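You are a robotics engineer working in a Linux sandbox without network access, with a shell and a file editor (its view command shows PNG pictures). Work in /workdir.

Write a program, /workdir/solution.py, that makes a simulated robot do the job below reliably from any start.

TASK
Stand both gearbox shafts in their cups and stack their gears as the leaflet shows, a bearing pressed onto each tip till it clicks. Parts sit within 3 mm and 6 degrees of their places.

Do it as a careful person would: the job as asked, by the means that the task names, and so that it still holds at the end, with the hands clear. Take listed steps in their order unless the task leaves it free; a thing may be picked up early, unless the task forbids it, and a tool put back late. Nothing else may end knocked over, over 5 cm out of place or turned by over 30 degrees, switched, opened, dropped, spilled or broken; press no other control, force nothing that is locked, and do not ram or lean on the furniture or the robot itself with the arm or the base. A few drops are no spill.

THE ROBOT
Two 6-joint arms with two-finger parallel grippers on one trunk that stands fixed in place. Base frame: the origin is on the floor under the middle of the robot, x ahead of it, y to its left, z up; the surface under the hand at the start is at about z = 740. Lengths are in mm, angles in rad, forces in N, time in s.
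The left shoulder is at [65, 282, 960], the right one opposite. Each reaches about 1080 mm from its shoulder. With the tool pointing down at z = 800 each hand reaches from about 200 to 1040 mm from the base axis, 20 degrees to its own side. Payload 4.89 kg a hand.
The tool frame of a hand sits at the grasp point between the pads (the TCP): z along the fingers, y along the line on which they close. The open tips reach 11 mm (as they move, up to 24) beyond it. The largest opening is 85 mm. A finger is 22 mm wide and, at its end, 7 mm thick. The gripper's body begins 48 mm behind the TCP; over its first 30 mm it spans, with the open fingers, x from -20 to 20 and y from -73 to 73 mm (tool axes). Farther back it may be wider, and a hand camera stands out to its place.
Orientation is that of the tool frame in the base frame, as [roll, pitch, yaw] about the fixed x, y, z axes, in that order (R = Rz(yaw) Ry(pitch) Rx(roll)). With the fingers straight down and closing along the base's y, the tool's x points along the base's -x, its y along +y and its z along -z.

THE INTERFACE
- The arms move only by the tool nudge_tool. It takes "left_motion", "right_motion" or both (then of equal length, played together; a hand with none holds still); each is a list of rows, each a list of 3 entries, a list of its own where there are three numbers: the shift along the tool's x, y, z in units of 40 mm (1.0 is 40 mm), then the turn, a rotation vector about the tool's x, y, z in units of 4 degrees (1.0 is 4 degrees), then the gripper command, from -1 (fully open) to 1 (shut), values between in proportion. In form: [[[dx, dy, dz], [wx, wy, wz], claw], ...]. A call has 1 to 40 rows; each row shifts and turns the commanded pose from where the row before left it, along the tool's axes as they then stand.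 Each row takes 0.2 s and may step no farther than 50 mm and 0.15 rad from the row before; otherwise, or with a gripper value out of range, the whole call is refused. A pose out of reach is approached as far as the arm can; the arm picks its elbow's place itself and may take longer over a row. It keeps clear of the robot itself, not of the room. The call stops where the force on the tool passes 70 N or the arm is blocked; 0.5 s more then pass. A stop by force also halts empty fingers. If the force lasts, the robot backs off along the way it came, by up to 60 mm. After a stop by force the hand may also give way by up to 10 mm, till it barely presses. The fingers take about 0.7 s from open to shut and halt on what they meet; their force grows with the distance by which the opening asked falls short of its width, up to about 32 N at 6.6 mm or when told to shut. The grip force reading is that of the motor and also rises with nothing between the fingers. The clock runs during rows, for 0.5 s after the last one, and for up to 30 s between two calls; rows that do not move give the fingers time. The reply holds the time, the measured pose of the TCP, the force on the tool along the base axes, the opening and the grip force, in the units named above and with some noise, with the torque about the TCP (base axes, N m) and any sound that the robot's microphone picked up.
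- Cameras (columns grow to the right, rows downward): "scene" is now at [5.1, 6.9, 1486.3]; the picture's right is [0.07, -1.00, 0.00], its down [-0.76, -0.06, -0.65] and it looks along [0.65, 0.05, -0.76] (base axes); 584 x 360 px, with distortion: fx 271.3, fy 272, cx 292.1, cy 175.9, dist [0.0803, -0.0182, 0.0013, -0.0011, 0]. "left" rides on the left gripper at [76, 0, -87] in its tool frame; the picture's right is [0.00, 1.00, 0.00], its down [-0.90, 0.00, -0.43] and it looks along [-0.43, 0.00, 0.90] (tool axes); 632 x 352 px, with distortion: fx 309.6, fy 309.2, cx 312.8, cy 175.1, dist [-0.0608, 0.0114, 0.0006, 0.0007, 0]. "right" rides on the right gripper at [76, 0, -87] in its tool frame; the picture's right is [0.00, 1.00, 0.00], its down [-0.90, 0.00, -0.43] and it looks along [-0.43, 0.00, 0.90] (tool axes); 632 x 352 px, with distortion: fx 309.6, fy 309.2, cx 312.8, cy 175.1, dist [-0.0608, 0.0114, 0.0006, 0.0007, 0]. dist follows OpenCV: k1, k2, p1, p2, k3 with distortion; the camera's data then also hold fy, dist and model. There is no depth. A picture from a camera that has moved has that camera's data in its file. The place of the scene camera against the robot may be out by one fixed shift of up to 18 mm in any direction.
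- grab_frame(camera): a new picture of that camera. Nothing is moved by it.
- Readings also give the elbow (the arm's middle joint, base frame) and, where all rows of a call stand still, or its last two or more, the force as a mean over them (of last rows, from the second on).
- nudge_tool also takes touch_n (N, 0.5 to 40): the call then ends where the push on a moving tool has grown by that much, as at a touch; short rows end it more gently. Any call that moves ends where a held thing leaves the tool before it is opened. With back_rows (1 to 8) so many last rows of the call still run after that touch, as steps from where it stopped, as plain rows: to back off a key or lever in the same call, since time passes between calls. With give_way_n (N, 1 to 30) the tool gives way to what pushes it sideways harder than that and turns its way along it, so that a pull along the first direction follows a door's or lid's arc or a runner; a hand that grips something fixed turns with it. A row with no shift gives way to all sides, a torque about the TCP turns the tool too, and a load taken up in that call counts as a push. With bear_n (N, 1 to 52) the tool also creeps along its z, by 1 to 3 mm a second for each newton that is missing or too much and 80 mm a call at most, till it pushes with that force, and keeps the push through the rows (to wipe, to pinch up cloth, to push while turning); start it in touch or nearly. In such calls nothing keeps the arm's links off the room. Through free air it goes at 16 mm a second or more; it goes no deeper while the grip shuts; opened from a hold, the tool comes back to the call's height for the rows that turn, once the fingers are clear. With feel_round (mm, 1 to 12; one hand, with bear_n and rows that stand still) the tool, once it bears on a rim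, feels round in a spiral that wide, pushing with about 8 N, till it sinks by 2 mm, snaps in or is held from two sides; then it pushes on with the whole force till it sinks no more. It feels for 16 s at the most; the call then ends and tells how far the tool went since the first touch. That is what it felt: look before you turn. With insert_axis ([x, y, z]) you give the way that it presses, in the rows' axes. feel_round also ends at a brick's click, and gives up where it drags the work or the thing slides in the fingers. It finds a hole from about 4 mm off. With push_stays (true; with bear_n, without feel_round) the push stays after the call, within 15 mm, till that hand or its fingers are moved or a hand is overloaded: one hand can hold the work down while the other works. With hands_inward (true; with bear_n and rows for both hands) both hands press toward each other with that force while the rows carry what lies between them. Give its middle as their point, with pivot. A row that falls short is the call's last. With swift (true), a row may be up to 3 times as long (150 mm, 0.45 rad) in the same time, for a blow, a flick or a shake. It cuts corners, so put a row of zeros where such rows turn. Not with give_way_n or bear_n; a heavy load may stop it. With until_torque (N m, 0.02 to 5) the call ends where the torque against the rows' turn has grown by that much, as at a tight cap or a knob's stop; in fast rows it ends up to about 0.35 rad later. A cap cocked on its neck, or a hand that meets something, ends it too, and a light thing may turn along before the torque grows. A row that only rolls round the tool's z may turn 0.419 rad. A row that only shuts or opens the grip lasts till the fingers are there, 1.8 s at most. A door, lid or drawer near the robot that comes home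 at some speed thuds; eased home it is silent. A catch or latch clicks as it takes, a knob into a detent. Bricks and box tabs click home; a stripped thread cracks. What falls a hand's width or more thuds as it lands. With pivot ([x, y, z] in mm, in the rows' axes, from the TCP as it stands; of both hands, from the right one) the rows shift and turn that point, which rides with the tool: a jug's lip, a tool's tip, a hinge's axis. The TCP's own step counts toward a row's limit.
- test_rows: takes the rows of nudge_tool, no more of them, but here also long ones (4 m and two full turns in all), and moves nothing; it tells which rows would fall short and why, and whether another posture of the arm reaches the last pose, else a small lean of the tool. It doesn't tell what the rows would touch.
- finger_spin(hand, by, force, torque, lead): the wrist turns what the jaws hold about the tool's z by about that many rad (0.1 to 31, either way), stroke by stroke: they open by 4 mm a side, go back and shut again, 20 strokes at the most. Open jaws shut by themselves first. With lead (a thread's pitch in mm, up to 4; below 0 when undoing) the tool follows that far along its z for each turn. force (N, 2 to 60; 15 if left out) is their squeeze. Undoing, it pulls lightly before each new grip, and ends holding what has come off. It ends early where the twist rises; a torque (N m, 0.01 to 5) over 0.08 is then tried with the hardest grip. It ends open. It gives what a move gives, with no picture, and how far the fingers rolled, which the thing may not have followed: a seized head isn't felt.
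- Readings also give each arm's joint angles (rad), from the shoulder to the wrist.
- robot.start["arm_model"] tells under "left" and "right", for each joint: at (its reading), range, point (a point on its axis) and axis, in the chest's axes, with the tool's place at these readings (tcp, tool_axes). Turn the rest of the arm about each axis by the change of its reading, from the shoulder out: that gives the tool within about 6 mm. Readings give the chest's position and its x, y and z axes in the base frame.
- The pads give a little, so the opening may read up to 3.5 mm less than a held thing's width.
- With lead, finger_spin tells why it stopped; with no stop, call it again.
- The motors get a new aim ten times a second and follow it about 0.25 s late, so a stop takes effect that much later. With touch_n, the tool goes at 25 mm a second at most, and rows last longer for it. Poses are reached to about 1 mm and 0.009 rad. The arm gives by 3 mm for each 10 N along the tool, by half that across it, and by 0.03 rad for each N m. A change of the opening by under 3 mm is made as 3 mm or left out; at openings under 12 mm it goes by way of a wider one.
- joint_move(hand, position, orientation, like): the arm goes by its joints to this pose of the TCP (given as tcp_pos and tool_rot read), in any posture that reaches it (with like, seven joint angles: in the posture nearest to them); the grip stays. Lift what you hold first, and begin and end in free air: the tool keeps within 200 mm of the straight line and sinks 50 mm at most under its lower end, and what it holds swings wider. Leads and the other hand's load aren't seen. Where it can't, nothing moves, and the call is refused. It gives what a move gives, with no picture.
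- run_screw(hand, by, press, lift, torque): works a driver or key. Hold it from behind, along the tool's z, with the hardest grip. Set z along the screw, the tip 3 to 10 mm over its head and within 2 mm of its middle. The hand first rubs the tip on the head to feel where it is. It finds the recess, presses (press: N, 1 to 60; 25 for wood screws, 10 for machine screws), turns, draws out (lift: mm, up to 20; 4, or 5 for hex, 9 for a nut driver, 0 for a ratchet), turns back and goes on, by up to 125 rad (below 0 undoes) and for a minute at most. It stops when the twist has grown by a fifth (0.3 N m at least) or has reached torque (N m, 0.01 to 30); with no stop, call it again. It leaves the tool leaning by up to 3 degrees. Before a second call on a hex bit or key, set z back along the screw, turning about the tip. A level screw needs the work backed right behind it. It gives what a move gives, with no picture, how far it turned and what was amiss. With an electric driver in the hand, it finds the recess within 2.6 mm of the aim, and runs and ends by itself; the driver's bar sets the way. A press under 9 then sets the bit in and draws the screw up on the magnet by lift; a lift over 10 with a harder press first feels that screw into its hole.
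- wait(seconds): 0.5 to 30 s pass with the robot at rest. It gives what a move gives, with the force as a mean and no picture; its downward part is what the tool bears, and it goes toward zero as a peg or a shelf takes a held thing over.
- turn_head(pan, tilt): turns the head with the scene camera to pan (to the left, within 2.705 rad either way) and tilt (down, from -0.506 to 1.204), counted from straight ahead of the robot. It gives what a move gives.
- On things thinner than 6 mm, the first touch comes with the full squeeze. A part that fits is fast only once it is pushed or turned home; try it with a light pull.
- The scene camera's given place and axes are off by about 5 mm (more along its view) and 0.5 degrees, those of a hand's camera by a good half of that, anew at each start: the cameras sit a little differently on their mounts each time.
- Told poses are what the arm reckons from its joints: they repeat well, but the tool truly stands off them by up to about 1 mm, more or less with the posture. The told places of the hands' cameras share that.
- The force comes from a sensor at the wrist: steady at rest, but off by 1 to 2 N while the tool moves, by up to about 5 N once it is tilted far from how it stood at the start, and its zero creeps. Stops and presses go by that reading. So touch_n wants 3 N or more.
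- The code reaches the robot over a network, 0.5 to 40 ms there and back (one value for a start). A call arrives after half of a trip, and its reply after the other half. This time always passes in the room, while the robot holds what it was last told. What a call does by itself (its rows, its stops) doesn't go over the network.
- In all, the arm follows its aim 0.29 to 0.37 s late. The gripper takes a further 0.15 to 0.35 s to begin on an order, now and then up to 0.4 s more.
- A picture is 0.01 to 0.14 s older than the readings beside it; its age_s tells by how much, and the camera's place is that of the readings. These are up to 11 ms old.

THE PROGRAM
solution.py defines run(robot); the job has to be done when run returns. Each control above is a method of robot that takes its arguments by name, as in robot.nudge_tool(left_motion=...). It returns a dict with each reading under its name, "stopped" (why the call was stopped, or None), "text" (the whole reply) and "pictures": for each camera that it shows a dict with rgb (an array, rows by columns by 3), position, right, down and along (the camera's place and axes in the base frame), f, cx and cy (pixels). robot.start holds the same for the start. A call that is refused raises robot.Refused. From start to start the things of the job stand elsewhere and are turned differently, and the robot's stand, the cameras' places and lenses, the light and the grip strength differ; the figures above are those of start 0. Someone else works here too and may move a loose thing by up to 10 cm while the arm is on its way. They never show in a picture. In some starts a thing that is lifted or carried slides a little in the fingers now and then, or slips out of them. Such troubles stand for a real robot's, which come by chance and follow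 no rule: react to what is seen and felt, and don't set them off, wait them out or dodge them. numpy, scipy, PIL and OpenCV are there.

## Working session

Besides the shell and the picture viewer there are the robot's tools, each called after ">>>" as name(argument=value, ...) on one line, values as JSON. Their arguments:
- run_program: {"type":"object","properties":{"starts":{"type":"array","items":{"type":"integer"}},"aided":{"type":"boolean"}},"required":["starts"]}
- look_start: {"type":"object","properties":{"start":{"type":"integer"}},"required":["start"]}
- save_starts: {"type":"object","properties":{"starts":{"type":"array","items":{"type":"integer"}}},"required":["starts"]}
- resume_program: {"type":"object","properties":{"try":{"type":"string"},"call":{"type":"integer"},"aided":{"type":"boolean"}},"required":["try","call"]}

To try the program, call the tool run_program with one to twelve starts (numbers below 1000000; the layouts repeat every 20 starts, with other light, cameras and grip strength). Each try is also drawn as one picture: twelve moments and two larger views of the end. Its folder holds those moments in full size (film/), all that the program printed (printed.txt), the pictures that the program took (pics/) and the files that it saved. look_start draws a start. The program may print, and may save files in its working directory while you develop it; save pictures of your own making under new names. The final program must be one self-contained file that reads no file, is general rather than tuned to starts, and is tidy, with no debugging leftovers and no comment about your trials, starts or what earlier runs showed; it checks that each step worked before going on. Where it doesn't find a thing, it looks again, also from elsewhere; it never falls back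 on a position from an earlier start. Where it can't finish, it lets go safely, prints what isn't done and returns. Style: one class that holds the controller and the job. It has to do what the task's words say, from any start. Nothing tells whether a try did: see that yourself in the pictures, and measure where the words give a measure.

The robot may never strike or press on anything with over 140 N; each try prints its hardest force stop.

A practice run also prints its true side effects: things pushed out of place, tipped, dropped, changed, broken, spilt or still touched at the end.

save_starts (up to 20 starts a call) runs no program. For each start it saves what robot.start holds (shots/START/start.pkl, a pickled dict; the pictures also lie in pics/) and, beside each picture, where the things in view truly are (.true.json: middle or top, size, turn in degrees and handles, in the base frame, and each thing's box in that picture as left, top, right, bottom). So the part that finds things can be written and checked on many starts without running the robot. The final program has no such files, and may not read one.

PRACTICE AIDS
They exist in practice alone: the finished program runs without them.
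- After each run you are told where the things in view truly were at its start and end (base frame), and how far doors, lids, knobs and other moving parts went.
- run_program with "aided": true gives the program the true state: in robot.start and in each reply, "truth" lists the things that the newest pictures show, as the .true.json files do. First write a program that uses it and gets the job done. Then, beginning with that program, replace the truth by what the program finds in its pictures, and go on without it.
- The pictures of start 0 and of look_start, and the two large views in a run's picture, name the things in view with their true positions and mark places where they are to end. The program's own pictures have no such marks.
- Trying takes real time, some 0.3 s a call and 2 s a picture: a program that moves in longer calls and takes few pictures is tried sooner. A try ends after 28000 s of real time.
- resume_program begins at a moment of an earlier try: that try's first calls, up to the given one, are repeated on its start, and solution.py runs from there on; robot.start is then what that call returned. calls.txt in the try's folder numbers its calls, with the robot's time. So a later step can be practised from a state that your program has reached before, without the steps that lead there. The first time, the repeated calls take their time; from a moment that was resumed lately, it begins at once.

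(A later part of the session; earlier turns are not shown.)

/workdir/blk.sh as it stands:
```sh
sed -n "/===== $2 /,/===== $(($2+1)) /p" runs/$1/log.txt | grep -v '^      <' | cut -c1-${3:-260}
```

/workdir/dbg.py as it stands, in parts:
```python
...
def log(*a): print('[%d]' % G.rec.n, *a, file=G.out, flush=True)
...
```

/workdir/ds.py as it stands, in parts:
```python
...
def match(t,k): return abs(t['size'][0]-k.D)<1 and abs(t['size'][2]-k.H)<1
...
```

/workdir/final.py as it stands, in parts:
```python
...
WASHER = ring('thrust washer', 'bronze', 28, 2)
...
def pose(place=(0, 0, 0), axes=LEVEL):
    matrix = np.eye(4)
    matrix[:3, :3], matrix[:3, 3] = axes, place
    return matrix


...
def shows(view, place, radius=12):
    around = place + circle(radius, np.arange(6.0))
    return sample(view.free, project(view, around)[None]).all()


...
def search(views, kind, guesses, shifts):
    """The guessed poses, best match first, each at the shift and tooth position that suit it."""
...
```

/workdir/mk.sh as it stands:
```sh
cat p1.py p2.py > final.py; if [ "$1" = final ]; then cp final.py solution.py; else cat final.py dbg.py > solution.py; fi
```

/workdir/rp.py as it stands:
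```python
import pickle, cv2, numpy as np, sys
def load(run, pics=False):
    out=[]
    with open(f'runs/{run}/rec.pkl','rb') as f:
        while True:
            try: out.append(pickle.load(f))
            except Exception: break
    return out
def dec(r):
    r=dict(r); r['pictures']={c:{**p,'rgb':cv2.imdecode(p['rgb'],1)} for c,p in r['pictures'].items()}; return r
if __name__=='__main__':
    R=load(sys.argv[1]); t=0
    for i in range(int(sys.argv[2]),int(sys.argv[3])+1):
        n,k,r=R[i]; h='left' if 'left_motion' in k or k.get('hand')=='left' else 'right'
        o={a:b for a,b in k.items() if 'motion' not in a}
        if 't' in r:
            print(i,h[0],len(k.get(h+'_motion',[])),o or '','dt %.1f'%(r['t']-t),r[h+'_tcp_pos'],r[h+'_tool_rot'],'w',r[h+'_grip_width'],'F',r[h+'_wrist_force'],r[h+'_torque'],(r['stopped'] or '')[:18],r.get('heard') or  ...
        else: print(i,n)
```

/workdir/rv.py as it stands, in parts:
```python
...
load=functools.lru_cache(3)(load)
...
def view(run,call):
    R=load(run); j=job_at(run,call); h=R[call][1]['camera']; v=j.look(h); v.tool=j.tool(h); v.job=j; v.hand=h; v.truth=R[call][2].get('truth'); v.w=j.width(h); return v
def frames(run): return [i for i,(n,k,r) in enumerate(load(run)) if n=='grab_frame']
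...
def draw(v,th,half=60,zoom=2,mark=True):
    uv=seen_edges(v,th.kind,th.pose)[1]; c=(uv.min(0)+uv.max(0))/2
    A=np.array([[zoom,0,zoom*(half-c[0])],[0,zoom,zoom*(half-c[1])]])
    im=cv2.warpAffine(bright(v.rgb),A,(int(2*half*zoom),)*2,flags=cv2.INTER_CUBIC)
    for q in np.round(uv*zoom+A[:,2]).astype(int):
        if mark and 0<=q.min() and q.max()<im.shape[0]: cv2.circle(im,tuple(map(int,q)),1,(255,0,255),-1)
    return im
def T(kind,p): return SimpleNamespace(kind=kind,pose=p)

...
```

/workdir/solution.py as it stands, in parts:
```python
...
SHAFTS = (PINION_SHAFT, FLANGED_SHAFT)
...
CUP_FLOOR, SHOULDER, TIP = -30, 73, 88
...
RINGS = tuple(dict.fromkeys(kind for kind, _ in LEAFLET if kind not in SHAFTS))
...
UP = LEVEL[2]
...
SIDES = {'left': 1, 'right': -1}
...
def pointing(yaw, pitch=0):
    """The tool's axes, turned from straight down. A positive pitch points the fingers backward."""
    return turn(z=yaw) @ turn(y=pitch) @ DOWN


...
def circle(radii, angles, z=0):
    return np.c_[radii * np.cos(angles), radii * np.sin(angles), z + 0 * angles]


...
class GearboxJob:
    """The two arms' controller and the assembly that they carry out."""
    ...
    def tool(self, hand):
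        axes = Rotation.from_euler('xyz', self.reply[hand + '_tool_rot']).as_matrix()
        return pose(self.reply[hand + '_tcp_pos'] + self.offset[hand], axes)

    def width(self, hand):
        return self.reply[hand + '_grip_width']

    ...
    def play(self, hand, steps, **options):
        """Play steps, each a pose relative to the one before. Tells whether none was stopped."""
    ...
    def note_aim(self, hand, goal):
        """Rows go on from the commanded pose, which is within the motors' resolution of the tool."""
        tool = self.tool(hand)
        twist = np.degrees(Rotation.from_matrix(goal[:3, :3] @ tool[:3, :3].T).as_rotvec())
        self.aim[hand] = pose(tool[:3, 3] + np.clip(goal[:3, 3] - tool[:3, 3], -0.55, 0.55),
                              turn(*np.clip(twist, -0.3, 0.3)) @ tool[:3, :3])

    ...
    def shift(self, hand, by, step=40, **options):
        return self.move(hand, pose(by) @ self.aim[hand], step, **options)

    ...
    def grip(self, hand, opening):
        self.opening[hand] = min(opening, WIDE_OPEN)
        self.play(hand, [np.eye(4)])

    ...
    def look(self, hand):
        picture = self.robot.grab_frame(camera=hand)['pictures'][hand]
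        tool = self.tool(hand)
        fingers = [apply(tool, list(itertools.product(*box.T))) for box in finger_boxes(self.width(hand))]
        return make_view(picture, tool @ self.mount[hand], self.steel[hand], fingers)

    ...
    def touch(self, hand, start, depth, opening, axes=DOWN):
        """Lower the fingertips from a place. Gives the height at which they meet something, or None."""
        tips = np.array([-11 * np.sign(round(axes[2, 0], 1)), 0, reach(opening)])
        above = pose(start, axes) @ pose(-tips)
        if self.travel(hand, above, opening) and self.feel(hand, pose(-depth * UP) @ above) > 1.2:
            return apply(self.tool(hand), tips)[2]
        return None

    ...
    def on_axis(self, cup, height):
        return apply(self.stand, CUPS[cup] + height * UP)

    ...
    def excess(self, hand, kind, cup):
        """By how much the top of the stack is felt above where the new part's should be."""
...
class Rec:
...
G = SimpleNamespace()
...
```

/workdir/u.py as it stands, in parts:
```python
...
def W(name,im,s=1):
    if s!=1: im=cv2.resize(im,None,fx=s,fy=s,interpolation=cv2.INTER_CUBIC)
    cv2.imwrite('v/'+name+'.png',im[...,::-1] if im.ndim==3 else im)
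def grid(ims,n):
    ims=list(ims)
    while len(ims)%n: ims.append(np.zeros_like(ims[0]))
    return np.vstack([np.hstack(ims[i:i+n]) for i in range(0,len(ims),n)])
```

```bash
cd /workdir; sh blk.sh 025_start4 8 190 | tail -n +4; sh blk.sh 025_start10 8 190 | tail -n +5 | grep -v touch
```

```text
[330] last_look  -> <thrust washer [544.9 240.3 764. ] lean[0. 0.] s0.49 err[-0.1  0.3  0. ]>  
[332] pick  -> True <thrust washer [544.5 240.6 779.8] lean[-0.1  0. ] s0.00 err[-0.5  0.6 -0.2]/1> in hand [ 0.9  0.  19.8] 
[336] follow_load v -> None <thrust washer [634.4  34.8 895.5] lean[-0.1  0. ] s0.00 err[-0.6 -0.2 -0.5]/1> in hand [ 0.8  0.1 19.8] 
[336] follow_stand v -> True [634.4 -20.  793.1] 
[339]       feel left 1.9 h 71.8 F [0.0, -0.1, 2.9] [0.03, 0.04, -0.01] <thrust washer [634.8  34.9 865.9] lean[-0.1 -0.1] s0.00 err[-0.2 -0.1 -0.1]/1> in hand [ 0.8  0.1 19.8]
[339] enter 0 88 70.0 -> (0,0)  
[343]       feel left 1.9 h 71.8 F [0.2, -0.3, 2.3] [0.07, 0.07, 0.01] <thrust washer [635.7  34.7 865.9] lean[-0.1  0. ] s0.00 err[-0.3 -0.3 -0.1]/1> in hand [ 0.8  0.1 19.8]
[347]       feel left 2.0 h 71.8 F [0.6, -0.2, 2.5] [0.05, 0.1, 0.0] <thrust washer [634.   35.  865.9] lean[-0.1 -0.1] s0.00 err[-0.   0.  -0.1]/1> in hand [ 0.8  0.1 19.8]
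[351]       feel left 1.8 h 71.6 F [0.7, -0.6, 2.5] [0.11, 0.13, -0.02] <thrust washer [634.9  35.8 865.7] lean[-0.1  0. ] s0.00 err[-0.1 -0.2 -0.3]/1> in hand [ 0.8  0.1 19.8]
[355]       feel left 1.8 h 71.6 F [0.0, -0.3, 4.2] [0.21, 0.04, 0.0] <thrust washer [635.1  33.9 865.7] lean[-0.  -0.1] s0.00 err[ 0.1 -0.1 -0.3]/1> in hand [ 0.8  0.1 19.8]
[355] pass_shoulder 0 70.0 (0,0) -> None  
[355] deliver 0 -> True  
[361] touch left [634.3  35.  893.1] 34.0 19.5 # -> 866.6  
[361] excess left thrust washer 0 -> 2.5  
[367] jog left thrust washer 0 71.5 0 22 -> None  
[372] touch left [634.3  35.  893.1] 34.0 19.5 # -> 864.5  
[372] excess left thrust washer 0 -> 0.4  
[380] inspect_ring <bush [ 519.  -163.   754.8] lean[0. 0.] s0.68 err[-0.  -0.  -0.2]> -> (<bush [ 518.9 -163.1  755.1] lean[0. 0.] s0.84 err[-0.1 -0.1  0.1]>,(v,v,v))  
[380] plan_grasp  -> <yaw 0 lean[ 0. -0.] open 31 room 3.0 cost 1.8 z 775.0>  
[384] last_look  -> <bush [ 519.3 -163.   755.1] lean[0. 0.] s0.38 err[0.3 0.  0.1]>  
[387] pick  -> True <bush [ 516.8 -164.3  771.8] lean[0.1 0. ] s0.00 err[-0.2 -0.3 -0.2]> in hand [ 0.5  0.  20.3] 
[392]       feel left 8.0 h -53.0 F [0.8, -0.2, 0.2] [0.03, 0.09, 0.02] <bush [415.5 -80.1 746.1] lean[0.1 0. ] s0.00 err[ 0.5 -0.1  0.1]> in hand [ 0.5  0.  20.3]
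[392] lay_down  -> None  
[405] SIDE bush
[412] notice (v,v,v) -> None missing ['bush']
[412] ===== 9 bush t 660.4
[427] pick  -> True <thrust washer [594.1 170.  781. ] lean[0.2 0. ] s0.00 err[-0.9 -0.   1. ]/1> in hand [ 0.9  0.  19.2] 
[431] follow_load v -> None <thrust washer [685.3  84.8 894.5] lean[0.2 0. ] s0.00 err[-0.7 -0.2  0.5]/1> in hand [ 0.7 -0.1 19.2] 
[431] follow_stand v -> True [684.8  30.3 793. ] 
[434]       feel left 2.6 h 72.4 F [-1.2, 0.8, 4.6] [-0.04, -0.06, 0.0] <thrust washer [685.3  84.7 866.3] lean[0.2 0. ] s0.00 err[-0.7 -0.3  0.3]/1> in hand [ 0.7 -0.1 19.2]
[434] enter 0 88 70.0 -> (0,0)  
[438]       feel left 2.7 h 72.6 F [-1.3, 1.1, 4.7] [-0.07, -0.09, 0.0] <thrust washer [686.1  84.7 866.5] lean[0.2 0. ] s0.00 err[-0.9 -0.3  0.5]/1> in hand [ 0.7 -0.1 19.2]
[442]       feel left 2.4 h 72.3 F [-0.8, 0.4, 5.0] [0.01, -0.01, 0.0] <thrust washer [684.   84.6 866.2] lean[0.2 0. ] s0.00 err[-1.   0.6  0.2]/1> in hand [ 0.7 -0.1 19.2]
[446]       feel left 2.4 h 72.3 F [-1.8, -0.2, 4.2] [0.1, -0.13, -0.01] <thrust washer [685.2  85.9 866.2] lean[0.2 0. ] s0.00 err[-0.8  0.9  0.2]/1> in hand [ 0.7 -0.1 19.2]
[450]       feel left 2.5 h 72.4 F [-1.0, -0.3, 0.9] [0.05, -0.13, -0.01] <thrust washer [685.2  83.8 866.3] lean[0.3 0. ] s0.00 err[-0.8 -0.2  0.3]/1> in hand [ 0.7 -0.1 19.2]
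[450] pass_shoulder 0 70.0 (0,0) -> None  
[450] deliver 0 -> True  
[456] excess left thrust washer 0 -> 2.6  
[462] jog left thrust washer 0 71.6 0 22 -> None  
[466] excess left thrust washer 0 -> 2.0  
[472] jog left thrust washer 0 71.0 -60 22 -> None  
[476] excess left thrust washer 0 -> 2.5  
[482] jog left thrust washer 0 71.5 60 -15 -> None  
[486] excess left thrust washer 0 -> 2.1  
[496] jog left thrust washer 0 71.1 -30 30 -> None  
[500] excess left thrust washer 0 -> 2.4  
[506] jog left thrust washer 0 71.4 30 -22 -> None  
[510] excess left thrust washer 0 -> 2.5  
[520] jog left thrust washer 0 71.5 -75 12 -> None  
[524] excess left thrust washer 0 -> 2.4  
[530] jog left thrust washer 0 71.4 75 -30 -> None  
[534] excess left thrust washer 0 -> 2.6  
[540] jog left thrust washer 0 71.6 0 15 -> None  
```

```bash
cd /workdir && python rp.py 025_start4 355 372 | cut -c1-170; python rp.py 025_start10 456 540 | awk '$3==1' | cut -c1-150 | awk 'NR%2==1'; cat > t21.py <<'E'
from rv import *
r='025_start4'
ims=[]
for c in frames(r):
    if c>372:
        t=[t for t in load(r)[c][2]['truth'] if t['name']=='thrust washer' and t['centre'][2]>860]
        if t:
            v=view(r,c); p=np.array(t[0]['centre'])
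            if shows(v,p) and len(ims)<8: print(c,t[0]['centre'],t[0]['tilt'],t[0]['foot_top_z'],norm(v.camera[:3,3]-p)); ims.append(draw(v,T(WASHER,pose(p)),90,1.7,False))
W('a',grid(ims,4))
E
python t21.py
```

```text
355 l 2 {'touch_n': 4} dt 565.0 [635.8, 33.8, 885.5] [3.142, 0.002, -3.142] w 28.1 F [0.0, -0.3, 4.2] [0.21, 0.04, 0.0]  
356 l 1  dt 1.2 [635.6, 33.7, 884.0] [3.142, 0.0, -3.142] w 36.8 F [0.4, -0.6, 0.4] [0.07, 0.09, -0.02]  
357 l 4  dt 1.4 [635.3, 34.0, 896.3] [3.142, 0.0, -3.142] w 36.8 F [0.2, -0.4, -0.4] [0.07, 0.04, -0.01]  
358 l 2  dt 1.0 [635.6, 34.1, 918.5] [3.142, 0.002, -3.142] w 36.8 F [0.8, -1.0, -0.4] [0.15, 0.14, -0.02]  
359 l 2  dt 1.0 [634.5, 35.1, 916.5] [3.142, 0.002, -3.142] w 19.6 F [0.6, -0.5, -0.2] [0.08, 0.11, 0.01]  
360 l 13 {'touch_n': 4} dt 2.9 [634.6, 34.9, 890.7] [3.142, 0.002, -3.142] w 19.6 F [0.2, -0.4, 1.2] [0.08, 0.08, 0.0] stopped in row 11  
361 l 4 {'touch_n': 4} dt 1.1 [634.6, 34.9, 890.7] [3.142, 0.002, -3.142] w 19.6 F [0.2, -0.4, 1.4] [0.07, 0.1, -0.01] stopped in row 3 ( 
362 l 3  dt 1.2 [634.3, 35.2, 919.6] [3.142, 0.002, -3.142] w 19.6 F [0.4, -0.6, -0.2] [0.08, 0.07, -0.02]  
363 l 2  dt 1.0 [634.3, 35.2, 919.6] [3.142, 0.002, -3.142] w 36.8 F [0.2, -0.6, -0.3] [0.09, 0.05, -0.02]  
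364 l 2  dt 1.0 [634.2, 35.1, 912.3] [3.142, 0.002, -3.142] w 36.8 F [0.6, -0.7, 0.4] [0.1, 0.1, -0.01]  
365 l 10 {'touch_n': 4} dt 2.6 [634.6, 35.0, 887.1] [3.142, 0.002, -3.142] w 36.8 F [0.5, -0.7, 0.6] [0.1, 0.11, -0.01]  
366 l 1  dt 1.5 [634.7, 35.8, 889.2] [3.138, 0.002, -3.142] w 16.1 F [0.0, 1.6, 4.7] [0.29, 0.13, 0.03]  
367 l 1  dt 1.8 [634.7, 36.1, 889.1] [3.137, 0.002, -3.142] w 37.2 F [0.5, -1.0, -0.1] [0.15, 0.1, 0.0]  
368 l 3  dt 1.2 [634.6, 35.0, 919.8] [-3.138, 0.002, 3.142] w 37.2 F [0.7, -0.6, -0.5] [0.11, 0.11, 0.0]  
369 l 2  dt 1.6 [634.7, 35.2, 917.3] [-3.138, 0.002, 3.142] w 19.2 F [0.5, -0.4, 0.1] [0.08, 0.08, 0.0]  
370 l 13 {'touch_n': 4} dt 3.0 [635.1, 35.4, 889.9] [-3.138, 0.002, 3.142] w 19.2 F [0.3, -0.2, 0.0] [0.17, 0.06, 0.0] stopped in row 12  
371 l 4 {'touch_n': 4} dt 1.3 [634.9, 35.5, 888.7] [-3.138, 0.002, 3.142] w 19.2 F [0.4, 0.0, 0.4] [0.1, 0.09, -0.01] stopped in row 4 ( 
372 l 3 {'touch_n': 4} dt 1.1 [635.0, 35.5, 888.6] [-3.138, 0.002, 3.142] w 19.2 F [0.1, 0.1, 0.8] [0.09, 0.08, -0.01] stopped in row 3 ( 
461 l 1  dt 1.5 [684.8, 85.8, 889.0] [3.133, 0.0, -3.137] w 16.0 F [-1.4, 1.8, 4.2] [0.19, -0.12, -0.01]  
471 l 1  dt 1.5 [685.6, 85.0, 890.1] [3.138, 0.003, 2.098] w 16.0 F [0.4, 0.1, 6.0] [0.11, -0.18, 0.01]  
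481 l 1  dt 1.5 [685.4, 84.6, 889.6] [-3.138, -0.001, -2.092] w 16.0 F [1.0, -0.5, 4.6] [-0.08, -0.12, 0.03]  
491 l 1  dt 1.3 [685.0, 84.8, 887.0] [3.14, 0.0, 2.618] w 27.5 F [-0.8, -0.2, 2.3] [0.1, -0.03, 0.01]  
505 l 1  dt 1.5 [685.5, 84.8, 889.5] [-3.14, 0.002, -2.618] w 16.0 F [1.4, -1.7, 5.1] [0.01, 0.09, -0.04]  
515 l 1  dt 1.3 [684.7, 85.4, 887.1] [-3.136, -0.002, 1.833] w 27.5 F [-0.4, 0.5, 1.4] [-0.05, -0.03, 0.0]  
529 l 1  dt 1.5 [686.0, 85.0, 889.4] [-3.136, -0.001, -1.832] w 16.4 F [1.4, 0.2, 5.2] [-0.11, -0.09, -0.05]  
539 l 1  dt 1.5 [685.1, 84.7, 890.5] [3.141, 0.005, 3.14] w 16.0 F [-0.4, -1.3, 6.4] [0.12, 0.05, 0.05]  
416 [635.0, 32.0, 865.0] 7 [861.0, 868.0] 263.8310289312624
444 [635.0, 32.0, 865.0] 7 [861.0, 868.0] 170.127425328726
469 [635.0, 32.0, 865.0] 7 [861.0, 868.0] 159.5608971677664
504 [635.0, 32.0, 865.0] 7 [861.0, 868.0] 178.87212149234318
529 [635.0, 32.0, 865.0] 7 [861.0, 868.0] 190.60384714390628
554 [635.0, 32.0, 865.0] 7 [861.0, 868.0] 190.41756382308827
578 [635.0, 32.0, 865.0] 7 [861.0, 868.0] 192.7180059852811
615 [635.0, 32.0, 865.0] 7 [861.0, 868.0] 191.73951912569083
```

View /workdir/v/a.png

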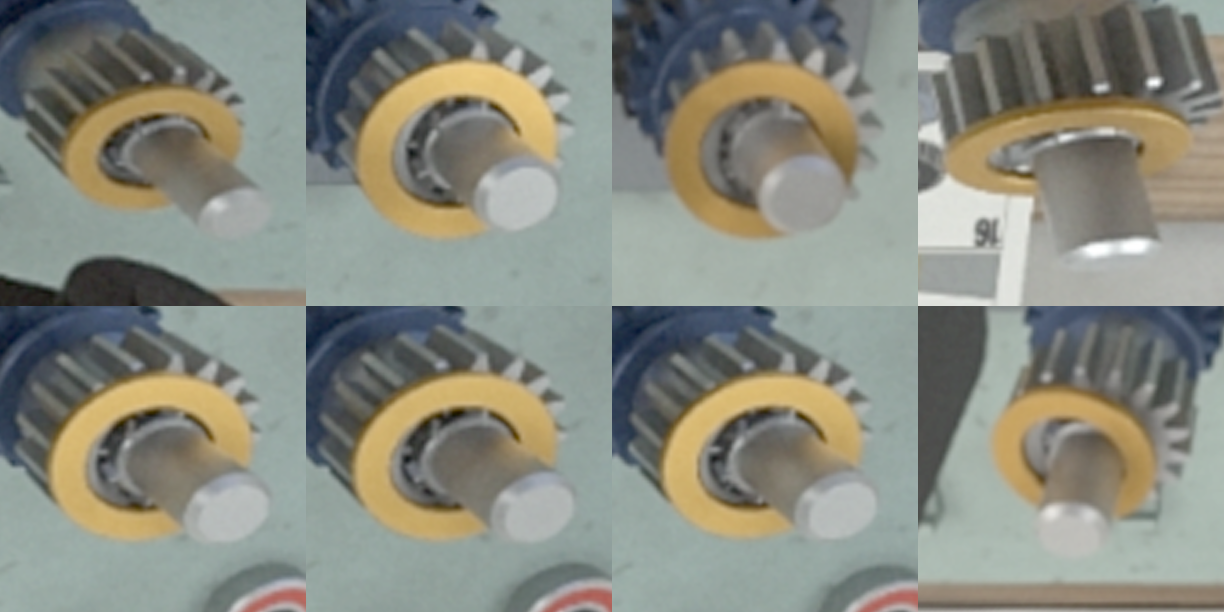

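```bash
cd /workdir && cat > t27.py <<'E'
import re,glob
for d in sorted(glob.glob('runs/02[045]_*')):
    for b in re.split(r'(?=\[\d+\] =====)',open(d+'/log.txt').read())[1:]:
        n=int(re.match(r'\[\d+\] ===== (\d+)',b)[1])
        if n in (8,16) and 'pass_shoulder' in b:
            last=b[b.rfind('] follow_load'):]
            e=int(re.search(r'\[(\d+)\] enter',last)[1]); p=int(re.search(r'\[(\d+)\] pass_sh',last)[1])
            print(d[5:],n,'peckcalls',p-e,re.search(r'in hand (.*)',last)[1],re.findall(r'excess .* -> (\S+)',last))
E
python t27.py
```

```text
020_start12 8 peckcalls 0 [ 0.4  0.1 19.6]  ['0.1']
020_start12 16 peckcalls 0 [-0.3  0.1 19.6]  ['-0.1']
020_start13 8 peckcalls 0 [ 1.3  0.1 19.7]  ['-0.2']
020_start13 16 peckcalls 0 [ 0.7  0.  19.6]  ['-0.1']
020_start16 8 peckcalls 0 [-0.5  0.1 20.2]  ['0.1']
020_start16 16 peckcalls 0 [ 0.4  0.2 20.1]  ['-0.4']
020_start2 8 peckcalls 0 [ 0.8  0.1 19.5]  ['-0.2']
020_start2 16 peckcalls 0 [ 0.5  0.  20.3]  ['-0.1']
020_start3 8 peckcalls 0 [ 1.   0.1 19.5]  ['-0.1']
020_start3 16 peckcalls 0 [-0.3  0.1 19.9]  ['-0.0']
020_start4 8 peckcalls 0 [ 0.2  0.  19. ]  ['-0.3']
020_start4 16 peckcalls 0 [ 0.   0.2 19.6]  ['-0.2']
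020_start5 8 peckcalls 0 [ 0.5  0.  19.5]  ['0.1']
020_start5 16 peckcalls 0 [-1.   0.  20.1]  ['2.6', '2.4', '2.4', '2.2', '0.1']
020_start6 8 peckcalls 0 [ 1.3 -0.  18.9]  ['-0.1']
020_start6 16 peckcalls 0 [ 0.5  0.  18.7]  ['-0.3']
020_start7 8 peckcalls 0 [-4.3  0.1 22.9]  ['-0.3']
020_start7 16 peckcalls 0 [ 0.1  0.  23.1]  ['2.4', '-0.1']
020_start8 8 peckcalls 0 [ 0.7 -0.1 20.2]  ['-0.1']
020_start8 16 peckcalls 0 [ 0.1  0.1 19.9]  ['-0.0']
024_start1 8 peckcalls 16 [ 0.4  0.  19.6]  ['-0.0']
024_start11 8 peckcalls 16 [ 0.4  0.  19. ]  ['-0.1']
024_start11 16 peckcalls 15 [ 0.6 -0.  19.3]  ['-0.2']
024_start12 8 peckcalls 16 [ 0.8  0.  19.5]  ['0.1']
024_start12 16 peckcalls 16 [ 0.2  0.2 18.9]  ['-0.3']
024_start14 8 peckcalls 0 [ 0.9 -0.1 21.4]  ['-0.2']
024_start14 16 peckcalls 0 [ 0.4  0.1 22. ]  ['-0.1']
024_start15 8 peckcalls 16 [ 0.5 -0.  20.1]  ['2.5', '2.3', '-0.4']
024_start15 16 peckcalls 16 [-0.1  0.2 19.6]  ['-0.2']
024_start16 8 peckcalls 16 [ 0.2 -0.1 19.6]  ['-0.0']
024_start16 16 peckcalls 16 [ 0.1  0.1 19.8]  ['2.2', '2.4', '-0.2']
024_start17 8 peckcalls 16 [ 0.8 -0.  19.8]  ['-0.1']
024_start17 16 peckcalls 16 [ 0.6  0.  19.9]  ['-0.3']
024_start19 8 peckcalls 16 [ 0.7  0.2 19.8]  ['-0.0']
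024_start19 16 peckcalls 16 [ 0.3  0.2 19.7]  ['-0.1']
025_start0 8 peckcalls 16 [ 0.7  0.1 19.5]  ['-0.2']
025_start0 16 peckcalls 16 [ 0.8 -0.  19.8]  ['-0.1']
025_start1 8 peckcalls 16 [ 0.7  0.  19.2]  ['-0.0']
025_start10 8 peckcalls 16 [ 0.7 -0.1 19.2]  ['2.6', '2.0', '2.5', '2.1', '2.4', '2.5', '2.4', '2.6']
025_start12 8 peckcalls 16 [ 0.1  0.  19.5]  ['0.2']
025_start12 16 peckcalls 0 [ 1.2  0.1 22.3]  ['-0.1']
025_start13 8 peckcalls 3 [ 1.2  0.1 21.1]  ['-0.2']
025_start13 16 peckcalls 14 [ 0.4 -0.  20.1]  ['2.5', '2.3', '2.7', '2.1', '2.2', '2.6', '-0.1']
025_start4 8 peckcalls 16 [ 0.8  0.1 19.8]  ['2.5', '0.4']
025_start6 8 peckcalls 15 [ 1.   0.  19.8]  ['-0.2']
025_start6 16 peckcalls 15 [ 0.   0.1 19.7]  ['-0.2']
025_start9 8 peckcalls 0 [ 1.1  0.1 22.1]  ['0.1']
```

```bash
cd /workdir && ls runs/025_start4 | grep state | tr '\n' ' '; sed -n '370,374p' runs/025_start4/calls.txt | cut -c1-120; cat > res.py <<'E'

def resumed(robot, run, n):
    KINDS = {k.name: k for k in RINGS + SHAFTS}
    first = pickle.load(open(f'/workdir/runs/{run}/rec.pkl', 'rb'))[2]
    robot.start.setdefault('arm_model', first['arm_model'])
    G.rec = Rec(robot); G.out = open('log.txt', 'w')
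    j = GearboxJob(G.rec); st = pickle.load(open(f'/workdir/runs/{run}/state{n}.pkl', 'rb'))
    for k in ('loose', 'built'): st[k] = [SimpleNamespace(**{**t, 'kind': KINDS[t['kind']]}) for t in st[k]]
    vars(j).update(st)
    j.aim = {h: j.tool(h) for h in SIDES}; j.opening = {h: min(j.width(h), 85) for h in SIDES}
    return j
E
cat > e14.py <<'E'
def run(robot):
    j = resumed(robot, '025_start4', 412); h = 'left'; rng = np.random.default_rng(1)
    def where():
        j.look(h); t = [t for t in G.rec.truth if t['name'] == 'thrust washer' and t['centre'][2] > 860]
        return (t[0]['centre'], t[0]['tilt']) if t else None
    def rub():
        z = []
        spiral = circle(np.linspace(0, 4, 37), np.linspace(0, 6 * np.pi, 37))
        for k in range(0, 36, 6):
            j.play(h, [pose(s) for s in np.diff(spiral, axis=0)[k:k + 6]], bear_n=3); z.append(j.tool(h)[:3, 3]); log(j.tool(h)[:3, 3], j.reply[h + '_wrist_force'], j.reply['stopped'], where())
        j.note_aim(h, j.tool(h))
    for trial in range(6):
        a = where()
        if a and a[0][2] > 863.5:
            rub(); print(trial, a, '->', where(), '%.1f' % j.excess(h, WASHER, 0))
        if trial == 5: break
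        for _ in range(3):
            yaw = rng.uniform(-60, 60)
            j.touch(h, j.on_axis(0, TIP), 25, 30, pointing(yaw)); j.grip(h, 26.5); j.shift(h, 4.5 * UP, 2)
            an = rng.uniform(0, 6.3); j.shift(h, rng.uniform(1.5, 2.7) * np.array([np.cos(an), np.sin(an), 0]), 2); j.grip(h, 37)
            if j.excess(h, WASHER, 0) > 1: break
E
sh mk.sh; cat res.py e14.py >> solution.py
cat > t28.py <<'E'
from rv import *
for r,n in (('025_start1',12),('025_start18',0),('025_start9',16)):
    pass
E
sh blk.sh 025_start1 12 200 | tail -22; sh blk.sh 025_start18 0 200 | grep -v 'touch\|gauge' | tail -n +6 | head -22; sh blk.sh 025_start9 16 200 | tail -n +6 | head -24
```

```text
state119.pkl state156.pkl state182.pkl state206.pkl state232.pkl state265.pkl state289.pkl state319.pkl state412.pkl state512.pkl state537.pkl state562.pkl state607.pkl state676.pkl state85.pkl 370 588.5 s nudge_tool
371 589.8 s nudge_tool
372 590.9 s nudge_tool
373 592.1 s nudge_tool
374 595.6 s nudge_tool
[475] plan_grasp  -> <yaw 34 lean[-33.6  49.7] open 51 room 5.2 cost 53.9 z 763.0>  
[480] last_look  -> <steel necked gear [503.4  -0.2 750. ] lean[179.9   7. ] s0.90 err[0.4 0.8 0. ]/180>  
[482] pick  -> True <steel necked gear [503.   -0.3 765.6] lean[149.2 100.3] s0.00 err[-0.  -0.3 -0.4]/180> in hand [-3.1  0.  20.8] 
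[482] deliver 1 -> False  
[487]       feel left 23.0 h -32.0 F [-1.2, -0.9, 1.7] [-0.06, -0.23, -0.12] <steel necked gear [514.7  40.2 760.7] lean[-90.3   0. ] s0.00 err[-0.3  0.2 -0.3]/90> in hand [-3.1  0.  20.8]
[487] lay_down  -> None  
[496] notice (v,v,v) -> None missing []
[502] inspect_ring <steel necked gear [514.7  40.2 760.7] lean[-90.3   0. ] s0.00 err[-2.3  0.2 -0.3]/90> -> (<steel necked gear [517.4  40.5 761.3] lean[-91.1  -1.2] s0.07 err[0.4 0.5 0.3]/90>,(v,v,v
[502] plan_grasp  -> <yaw 90 lean[-46.1  -1.2] open 51 room 20.7 cost 22.7 z 773.8>  
[506] last_look  -> <steel necked gear [517.1  40.4 761.3] lean[-91.1  -1.4] s0.01 err[0.1 0.4 0.3]/90>  
[508] pick  -> True <steel necked gear [517.1  40.9 776.7] lean[-91.1  -1. ] s0.00 err[0.1 0.9 0.7]/90> in hand [-3.1  0.  15.1] 
[512] follow_load v -> None <steel necked gear [734.3 -74.6 903.8] lean[-0.3  0.1] s0.00 err[-0.7  0.4 -0.2]/1> in hand [-3.1  0.  15.1] 
[512] follow_stand v -> False [734.6 -20.1 792.8] 
[517] find_stand left -> None [735.1 -20.3 792.8] 
[520] follow_load v -> None <steel necked gear [735.3 -74.7 903.6] lean[-0.3  0.1] s0.00 err[-0.7  0.3  0.6]/1> in hand [-3.1  0.  15.1] 
[520] follow_stand v -> False [735.1 -20.3 792.8] 
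[525] find_stand left -> None [735.4 -19.8 792.8] 
[528] follow_load v -> None <steel necked gear [735.8 -75.3 903.7] lean[ 0. -0.] s0.00 err[-0.2  0.7 -0.3]/1> in hand [-3.1  0.  15.1] 
[528] follow_stand v -> False [735.4 -19.8 792.8] 
[533] find_stand left -> None [735.  -19.2 792.8] 
[537]       feel left 17.1 h -47.9 F [1.8, 0.3, 2.6] [-0.01, 0.29, -0.12] <steel necked gear [514.7  40.2 754.9] lean[-0.1  0.1] s0.00 err[-0.3  0.2 -0.1]/1> in hand [-3.1  0.  15.1]
[537] lay_down  -> None  
[110] pick  -> True <pinion shaft [815.3 -37.7 778.4] lean[-91.3   0.9] s0.00 err[0.3 0.3 0.4]/91> in hand [-1.   0.  18.8] 
[112]     ! thud   [720.7, -52.2, 977.0]
[114] DROP pinion shaft 0.62
[114] deliver 0 -> False  
[123] notice (v,v,v) -> None missing []
[129] inspect_shaft <pinion shaft [ 796.4 -131.1  762.1] lean[ 6.3 98.5] s0.41 err[-2.6 -0.1  2.1]/94> -> (<pinion shaft [ 797.7 -130.5  760.3] lean[  2.7 101.6] s0.41 err[-1.3  0.5  0.3]/94>,(v,v,v))
[129] plan_grasp  -> <yaw -1 lean[ 0. -0.] open 25 room -3.7 cost 143.2 z 778.5>  
[139] plan_grasp  -> <yaw -1 lean[ 0. -0.] open 25 room -3.8 cost 144.1 z 778.5>  
[147] pick  -> False  
[154] inspect_shaft <pinion shaft [ 797.8 -130.6  760.5] lean[ 2.5 93.8] s0.41 err[-1.2  0.4  0.5]/94> -> (<pinion shaft [ 798.1 -130.7  759.6] lean[ 2.6 99.8] s0.45 err[-0.9  0.3 -0.4]/94>,(v,v,v))  
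[154] plan_grasp  -> <yaw -1 lean[ 0. -0.] open 25 room -4.1 cost 157.5 z 777.7>  
[163] plan_grasp  -> <yaw -1 lean[ 0. -0.] open 25 room -4.1 cost 158.1 z 778.6>  
[171] pick  -> False  
[178] inspect_shaft <pinion shaft [ 798.1 -130.7  760.6] lean[ 2.5 93.9] s0.45 err[-0.9  0.3  0.6]/94> -> (<pinion shaft [ 798.2 -130.6  759.9] lean[  2.7 100. ] s0.45 err[-0.8  0.4 -0.1]/94>,(v,v,v))
[178] plan_grasp  -> <yaw -1 lean[ 0. -0.] open 25 room -4.2 cost 165.8 z 778.1>  
[187] plan_grasp  -> <yaw -1 lean[ 0. -0.] open 25 room -4.2 cost 166.5 z 778.4>  
[195] pick  -> False  
[202] inspect_shaft <pinion shaft [ 798.2 -130.6  760.4] lean[ 2.5 93.7] s0.45 err[-0.8  0.4  0.4]/94> -> (<pinion shaft [ 798.1 -130.5  759.8] lean[ 2.6 99.8] s0.44 err[-0.9  0.5 -0.2]/94>,(v,v,v))  
[202] plan_grasp  -> <yaw -1 lean[ 0. -0.] open 25 room -4.1 cost 169.7 z 778.0>  
[211] plan_grasp  -> <yaw -1 lean[ 0. -0.] open 25 room -4.1 cost 170.3 z 778.5>  
[219] pick  -> False  
[226] inspect_shaft <pinion shaft [ 798.1 -130.5  760.5] lean[ 2.5 93.8] s0.44 err[-0.9 -0.5  0.5]/94> -> (<pinion shaft [ 798.  -130.5  760. ] lean[  2.9 100. ] s0.43 err[-1.  -0.5  0. ]/94>,(v,v,v))
[1080] plan_grasp  -> <yaw 75 lean[ 0. -0.] open 37 room 2.7 cost 18.1 z 774.1>  6s
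[1086] pick  -> False  6s
[1093] inspect_ring <thrust washer [647.  -37.4 750.7] lean[0. 0.] s0.82 err[ 0.  -0.4  0.7]> -> (<thrust washer [647.1 -37.3 750.8] lean[0. 0.] s0.83 err[ 0.1 -0.3  0.8]>,(v,v,v))  
[1093] plan_grasp  -> <yaw 75 lean[ 0. -0.] open 37 room 2.6 cost 24.6 z 774.3>  8s
[1099] pick  -> False  8s
[1106] inspect_ring <thrust washer [647.1 -37.3 750.8] lean[0. 0.] s0.83 err[ 0.1 -0.3  0.8]> -> (<thrust washer [647.1 -37.2 750.9] lean[0. 0.] s0.80 err[ 0.1 -0.2  0.9]>,(v,v,v))  
[1106] plan_grasp  -> <yaw 75 lean[ 0. -0.] open 37 room 3.2 cost 30.5 z 774.3>  10s
[1112] pick  -> False  10s
[1119] inspect_ring <thrust washer [647.1 -37.2 750.9] lean[0. 0.] s0.80 err[ 0.1 -0.2  0.9]> -> (<thrust washer [647.2 -37.4 750.9] lean[0. 0.] s0.82 err[ 0.2 -0.4  0.9]>,(v,v,v))  
[1119] plan_grasp  -> <yaw 75 lean[ 0. -0.] open 37 room 2.7 cost 36.5 z 774.3>  10s
[1125] pick  -> False  10s
[1132] inspect_ring <thrust washer [647.2 -37.4 750.9] lean[0. 0.] s0.82 err[ 0.2 -0.4  0.9]> -> (<thrust washer [647.2 -37.4 750.3] lean[0. 0.] s0.82 err[ 0.2 -0.4  0.3]>,(v,v,v))  
[1132] plan_grasp  -> <yaw 75 lean[ 0. -0.] open 37 room 4.0 cost 42.8 z 774.8>  9s
[1138] pick  -> False  9s
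[1145] inspect_ring <thrust washer [647.2 -37.4 750.3] lean[0. 0.] s0.82 err[ 0.2 -0.4  0.3]> -> (<thrust washer [647.  -37.3 750.9] lean[0. 0.] s0.82 err[ 0.  -0.3  0.9]>,(v,v,v))  
[1145] plan_grasp  -> <yaw -75 lean[14.5  3.9] open 37 room -0.5 cost 42.2 z 774.6>  8s
[1150] last_look  -> <thrust washer [647.1 -37.2 750.9] lean[0. 0.] s0.53 err[ 0.1 -0.2  0.9]>  
[1155] pick  -> False  9s
[1162] inspect_ring <thrust washer [647.  -37.3 750.9] lean[0. 0.] s0.82 err[ 0.  -0.3  0.9]> -> (<thrust washer [646.9 -37.3 750.7] lean[0. 0.] s0.79 err[-0.1 -0.3  0.7]>,(v,v,v))  
[1162] plan_grasp  -> <yaw 75 lean[ 0. -0.] open 37 room 2.7 cost 48.2 z 774.2>  9s
[1168] pick  -> False  9s
[1175] inspect_ring <thrust washer [646.9 -37.3 750.7] lean[0. 0.] s0.79 err[-0.1 -0.3  0.7]> -> (<thrust washer [647.2 -37.4 750.4] lean[0. 0.] s0.80 err[ 0.2 -0.4  0.4]>,(v,v,v))  
[1175] plan_grasp  -> <yaw 75 lean[ 0. -0.] open 37 room 4.2 cost 54.8 z 774.9>  10s
[1181] pick  -> False  10s
```

>>> resume_program(try="025_start4", call=372, aided=true)

```text
start 4: the program ran to its end; ended at 962 s after 269 calls; force stops 0; side effects: gear washer is still touched; picture: runs/026_start4/film.png
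truly, at the start (base frame, mm): pinion shaft middle [764.0, 62.0, 762.0], turned 160.0 degrees; flanged shaft middle [766.0, -102.0, 763.0], turned 147.0 degrees; thrust washer middle [545.0, 120.0, 764.0], turned -90.0 degrees; drilled gear middle [597.0, 133.0, 755.0], turned 162.0 degrees; thrust washer middle [545.0, 180.0, 764.0], turned -90.0 degrees; necked gear middle [620.0, 220.0, 759.0], turned -90.0 degrees; shaft collar middle [451.0, 133.0, 744.0], turned -58.0 degrees; small gear middle [620.0, 295.0, 755.0], turned -90.0 degrees; thrust washer middle [545.0, 240.0, 764.0], turned -90.0 degrees; gear bush middle [519.0, -163.0, 755.0], turned 162.0 degrees; large drilled gear middle [620.0, -190.0, 755.0], turned -90.0 degrees; thrust washer middle [545.0, -160.0, 764.0], turned -90.0 degrees; necked gear middle [701.0, -172.0, 759.0], turned -98.0 degrees; shaft collar middle [535.0, 16.0, 753.0], turned 45.0 degrees; plain gear middle [624.0, -369.0, 755.0], turned 176.0 degrees; large plain gear middle [783.0, -212.0, 755.0], turned 62.0 degrees
truly, at the end (base frame, mm): pinion shaft middle [635.0, 34.0, 822.0], turned -176.0 degrees; flanged shaft middle [635.0, -75.0, 822.0], turned 0.0 degrees; drilled gear middle [635.0, 34.0, 814.0], turned 166.0 degrees; necked gear middle [635.0, 34.0, 832.0], turned -116.0 degrees; shaft collar middle [635.0, 35.0, 846.0], turned -55.0 degrees; small gear middle [635.0, 35.0, 856.0], turned -54.0 degrees; thrust washer middle [635.0, 31.0, 865.0], turned -65.0 degrees; gear bush middle [519.0, -163.0, 755.0], turned 162.0 degrees; large drilled gear middle [620.0, -190.0, 755.0], turned -90.0 degrees; thrust washer middle [545.0, -160.0, 764.0], turned -90.0 degrees; necked gear middle [701.0, -172.0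, 759.0], turned -98.0 degrees; shaft collar middle [535.0, 16.0, 753.0], turned 45.0 degrees; plain gear middle [624.0, -369.0, 755.0], turned 176.0 degrees; large plain gear middle [783.0, -212.0, 755.0], turned 62.0 degrees; thrust washer middle [545.0, -220.0, 764.0], turned -90.0 degrees; shaft bearing middle [749.0, 163.0, 754.0], turned -21.0 degrees
0 ([635.0, 31.0, 865.0], 8) -> ([634.0, 31.0, 865.0], 8) 0.3
1 ([635.0, 36.0, 865.0], 0) -> ([634.0, 36.0, 863.0], 1) -2.1
3 ([635.0, 32.0, 866.0], 0) -> ([634.0, 36.0, 863.0], 1) -2.0
5 ([634.0, 34.0, 865.0], 1) -> ([633.0, 31.0, 865.0], 8) -0.5
```

```bash
cd /workdir; ls runs | tail -3; cut -c1-150 runs/026_start4/log.txt | head -70
```

```text
025_start8
025_start9
026_start4
[3] [635.4  35.4 888.7] [-0.5, -0.1, 2.3] None ([636.0, 31.0, 865.0], 8)
[5] [634.2  35.6 888.3] [1.1, -1.1, 2.7] None ([634.0, 31.0, 865.0], 8)
[7] [637.   35.3 888.7] [-0.5, -0.4, 2.9] None ([636.0, 31.0, 865.0], 8)
[9] [633.   35.4 888.5] [2.2, -0.6, 3.1] None ([633.0, 31.0, 865.0], 8)
[11] [638.7  35.6 888.5] [-0.7, 0.6, 3.4] None ([635.0, 31.0, 865.0], 8)
[13] [631.2  35.2 888.6] [1.8, -0.7, 3.6] None ([634.0, 31.0, 865.0], 8)
[18] touch left [634.3  35.  893.1] 32.0 19.5 # -> 866.4  
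[18] excess left thrust washer 0 -> 0.3  
[23] touch left [634.3  35.  881.1] 25 30 # -> 863.1  
[31] touch left [634.3  35.  893.1] 32.0 19.5 # -> 864.1  
[31] excess left thrust washer 0 -> -2.0  
[36] touch left [634.3  35.  881.1] 25 30 # -> 861.2  
[44] touch left [634.3  35.  893.1] 32.0 19.5 # -> 866.4  
[44] excess left thrust washer 0 -> 0.3  
[49] touch left [634.3  35.  881.1] 25 30 # -> 863.0  
[57] touch left [634.3  35.  893.1] 32.0 19.5 # -> 866.6  
[57] excess left thrust washer 0 -> 0.5  
[60] [635.4  34.3 890.6] [-0.6, -0.9, 2.8] None ([636.0, 36.0, 865.0], 2)
[62] [634.1  34.7 890.6] [2.1, -1.0, 2.9] None ([635.0, 36.0, 866.0], 1)
[64] [636.2  34.9 890.6] [-0.7, 0.1, 3.4] None ([637.0, 36.0, 865.0], 5)
[66] [632.5  34.8 889.1] [0.5, -0.5, 0.2] None ([635.0, 35.0, 863.0], 0)
[68] [638.2  35.3 888.1] [-0.3, 1.5, 4.7] None ([635.0, 34.0, 863.0], 0)
[70] [630.8  33.6 888.2] [1.7, -1.8, 3.7] None ([634.0, 36.0, 863.0], 1)
[75] touch left [634.3  35.  893.1] 32.0 19.5 # -> 864.0  
[75] excess left thrust washer 0 -> -2.1  
[80] touch left [634.3  35.  881.1] 25 30 # -> 861.0  
[82]     ! None stopped in row 2 (left hand): the held thing left the tool; the comman  [634.9, 35.3, 886.4]
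[88] touch left [634.3  35.  893.1] 32.0 19.5 # -> 863.9  
[88] excess left thrust washer 0 -> -2.2  
[93] touch left [634.3  35.  881.1] 25 30 # -> 861.6  
[94]     ! None stopped in row 1 (left hand): the held thing left the tool; the comman  [635.4, 35.0, 887.8]
[101] touch left [634.3  35.  893.1] 32.0 19.5 # -> 864.1  
[101] excess left thrust washer 0 -> -2.0  
[106] touch left [634.3  35.  881.1] 25 30 # -> 861.5  
[107]     ! None stopped in row 1 (left hand): the held thing left the tool; the comman  [634.9, 34.2, 888.1]
[114] touch left [634.3  35.  893.1] 32.0 19.5 # -> 864.1  
[114] excess left thrust washer 0 -> -2.0  
[120] touch left [634.3  35.  881.1] 25 30 # -> 861.4  
[128] touch left [634.3  35.  893.1] 32.0 19.5 # -> 864.0  
[128] excess left thrust washer 0 -> -2.1  
[133] touch left [634.3  35.  881.1] 25 30 # -> 861.9  
[141] touch left [634.3  35.  893.1] 32.0 19.5 # -> 864.0  
[141] excess left thrust washer 0 -> -2.1  
[146] touch left [634.3  35.  881.1] 25 30 # -> 861.4  
[154] touch left [634.3  35.  893.1] 32.0 19.5 # -> 866.6  
[154] excess left thrust washer 0 -> 0.5  
[157] [635.5  34.3 890.8] [-0.6, -0.6, 3.2] None ([636.0, 32.0, 866.0], 0)
[159] [634.5  34.4 890.6] [0.8, -0.2, 3.6] None ([635.0, 32.0, 866.0], 0)
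[161] [637.1  34.7 890.7] [-0.4, -0.2, 1.1] None ([636.0, 32.0, 866.0], 0)
[163] [632.5  34.1 890.9] [1.5, -1.7, 5.3] None ([633.0, 33.0, 866.0], 1)
[165] [638.7  35.  888.3] [-0.3, -0.1, 1.8] None ([635.0, 35.0, 863.0], 0)
[167] [630.9  34.  888.3] [1.2, -1.7, 3.3] None ([634.0, 36.0, 863.0], 1)
[172] touch left [634.3  35.  893.1] 32.0 19.5 # -> 864.1  
[172] excess left thrust washer 0 -> -2.0  
[177] touch left [634.3  35.  881.1] 25 30 # -> 861.1  
[178]     ! None stopped in row 1 (left hand): the held thing left the tool; the comman  [635.6, 35.0, 887.5]
[185] touch left [634.3  35.  893.1] 32.0 19.5 # -> 864.0  
[185] excess left thrust washer 0 -> -2.1  
[190] touch left [634.3  35.  881.1] 25 30 # -> 861.4  
[192]     ! None stopped in row 4 (left hand): the held thing left the tool; the comman  [635.7, 35.0, 888.9]
[198] touch left [634.3  35.  893.1] 32.0 19.5 # -> 863.9  
[198] excess left thrust washer 0 -> -2.2  
[203] touch left [634.3  35.  881.1] 25 30 # -> 861.3  
[211] touch left [634.3  35.  893.1] 32.0 19.5 # -> 863.9  
[211] excess left thrust washer 0 -> -2.2  
[217] touch left [634.3  35.  881.1] 25 30 # -> 861.6  
[219]     ! None stopped in row 4 (left hand): the held thing left the tool; the comman  [635.4, 34.7, 889.1]
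[225] touch left [634.3  35.  893.1] 32.0 19.5 # -> 864.0  
[225] excess left thrust washer 0 -> -2.1  
[230] touch left [634.3  35.  881.1] 25 30 # -> 861.6  
```

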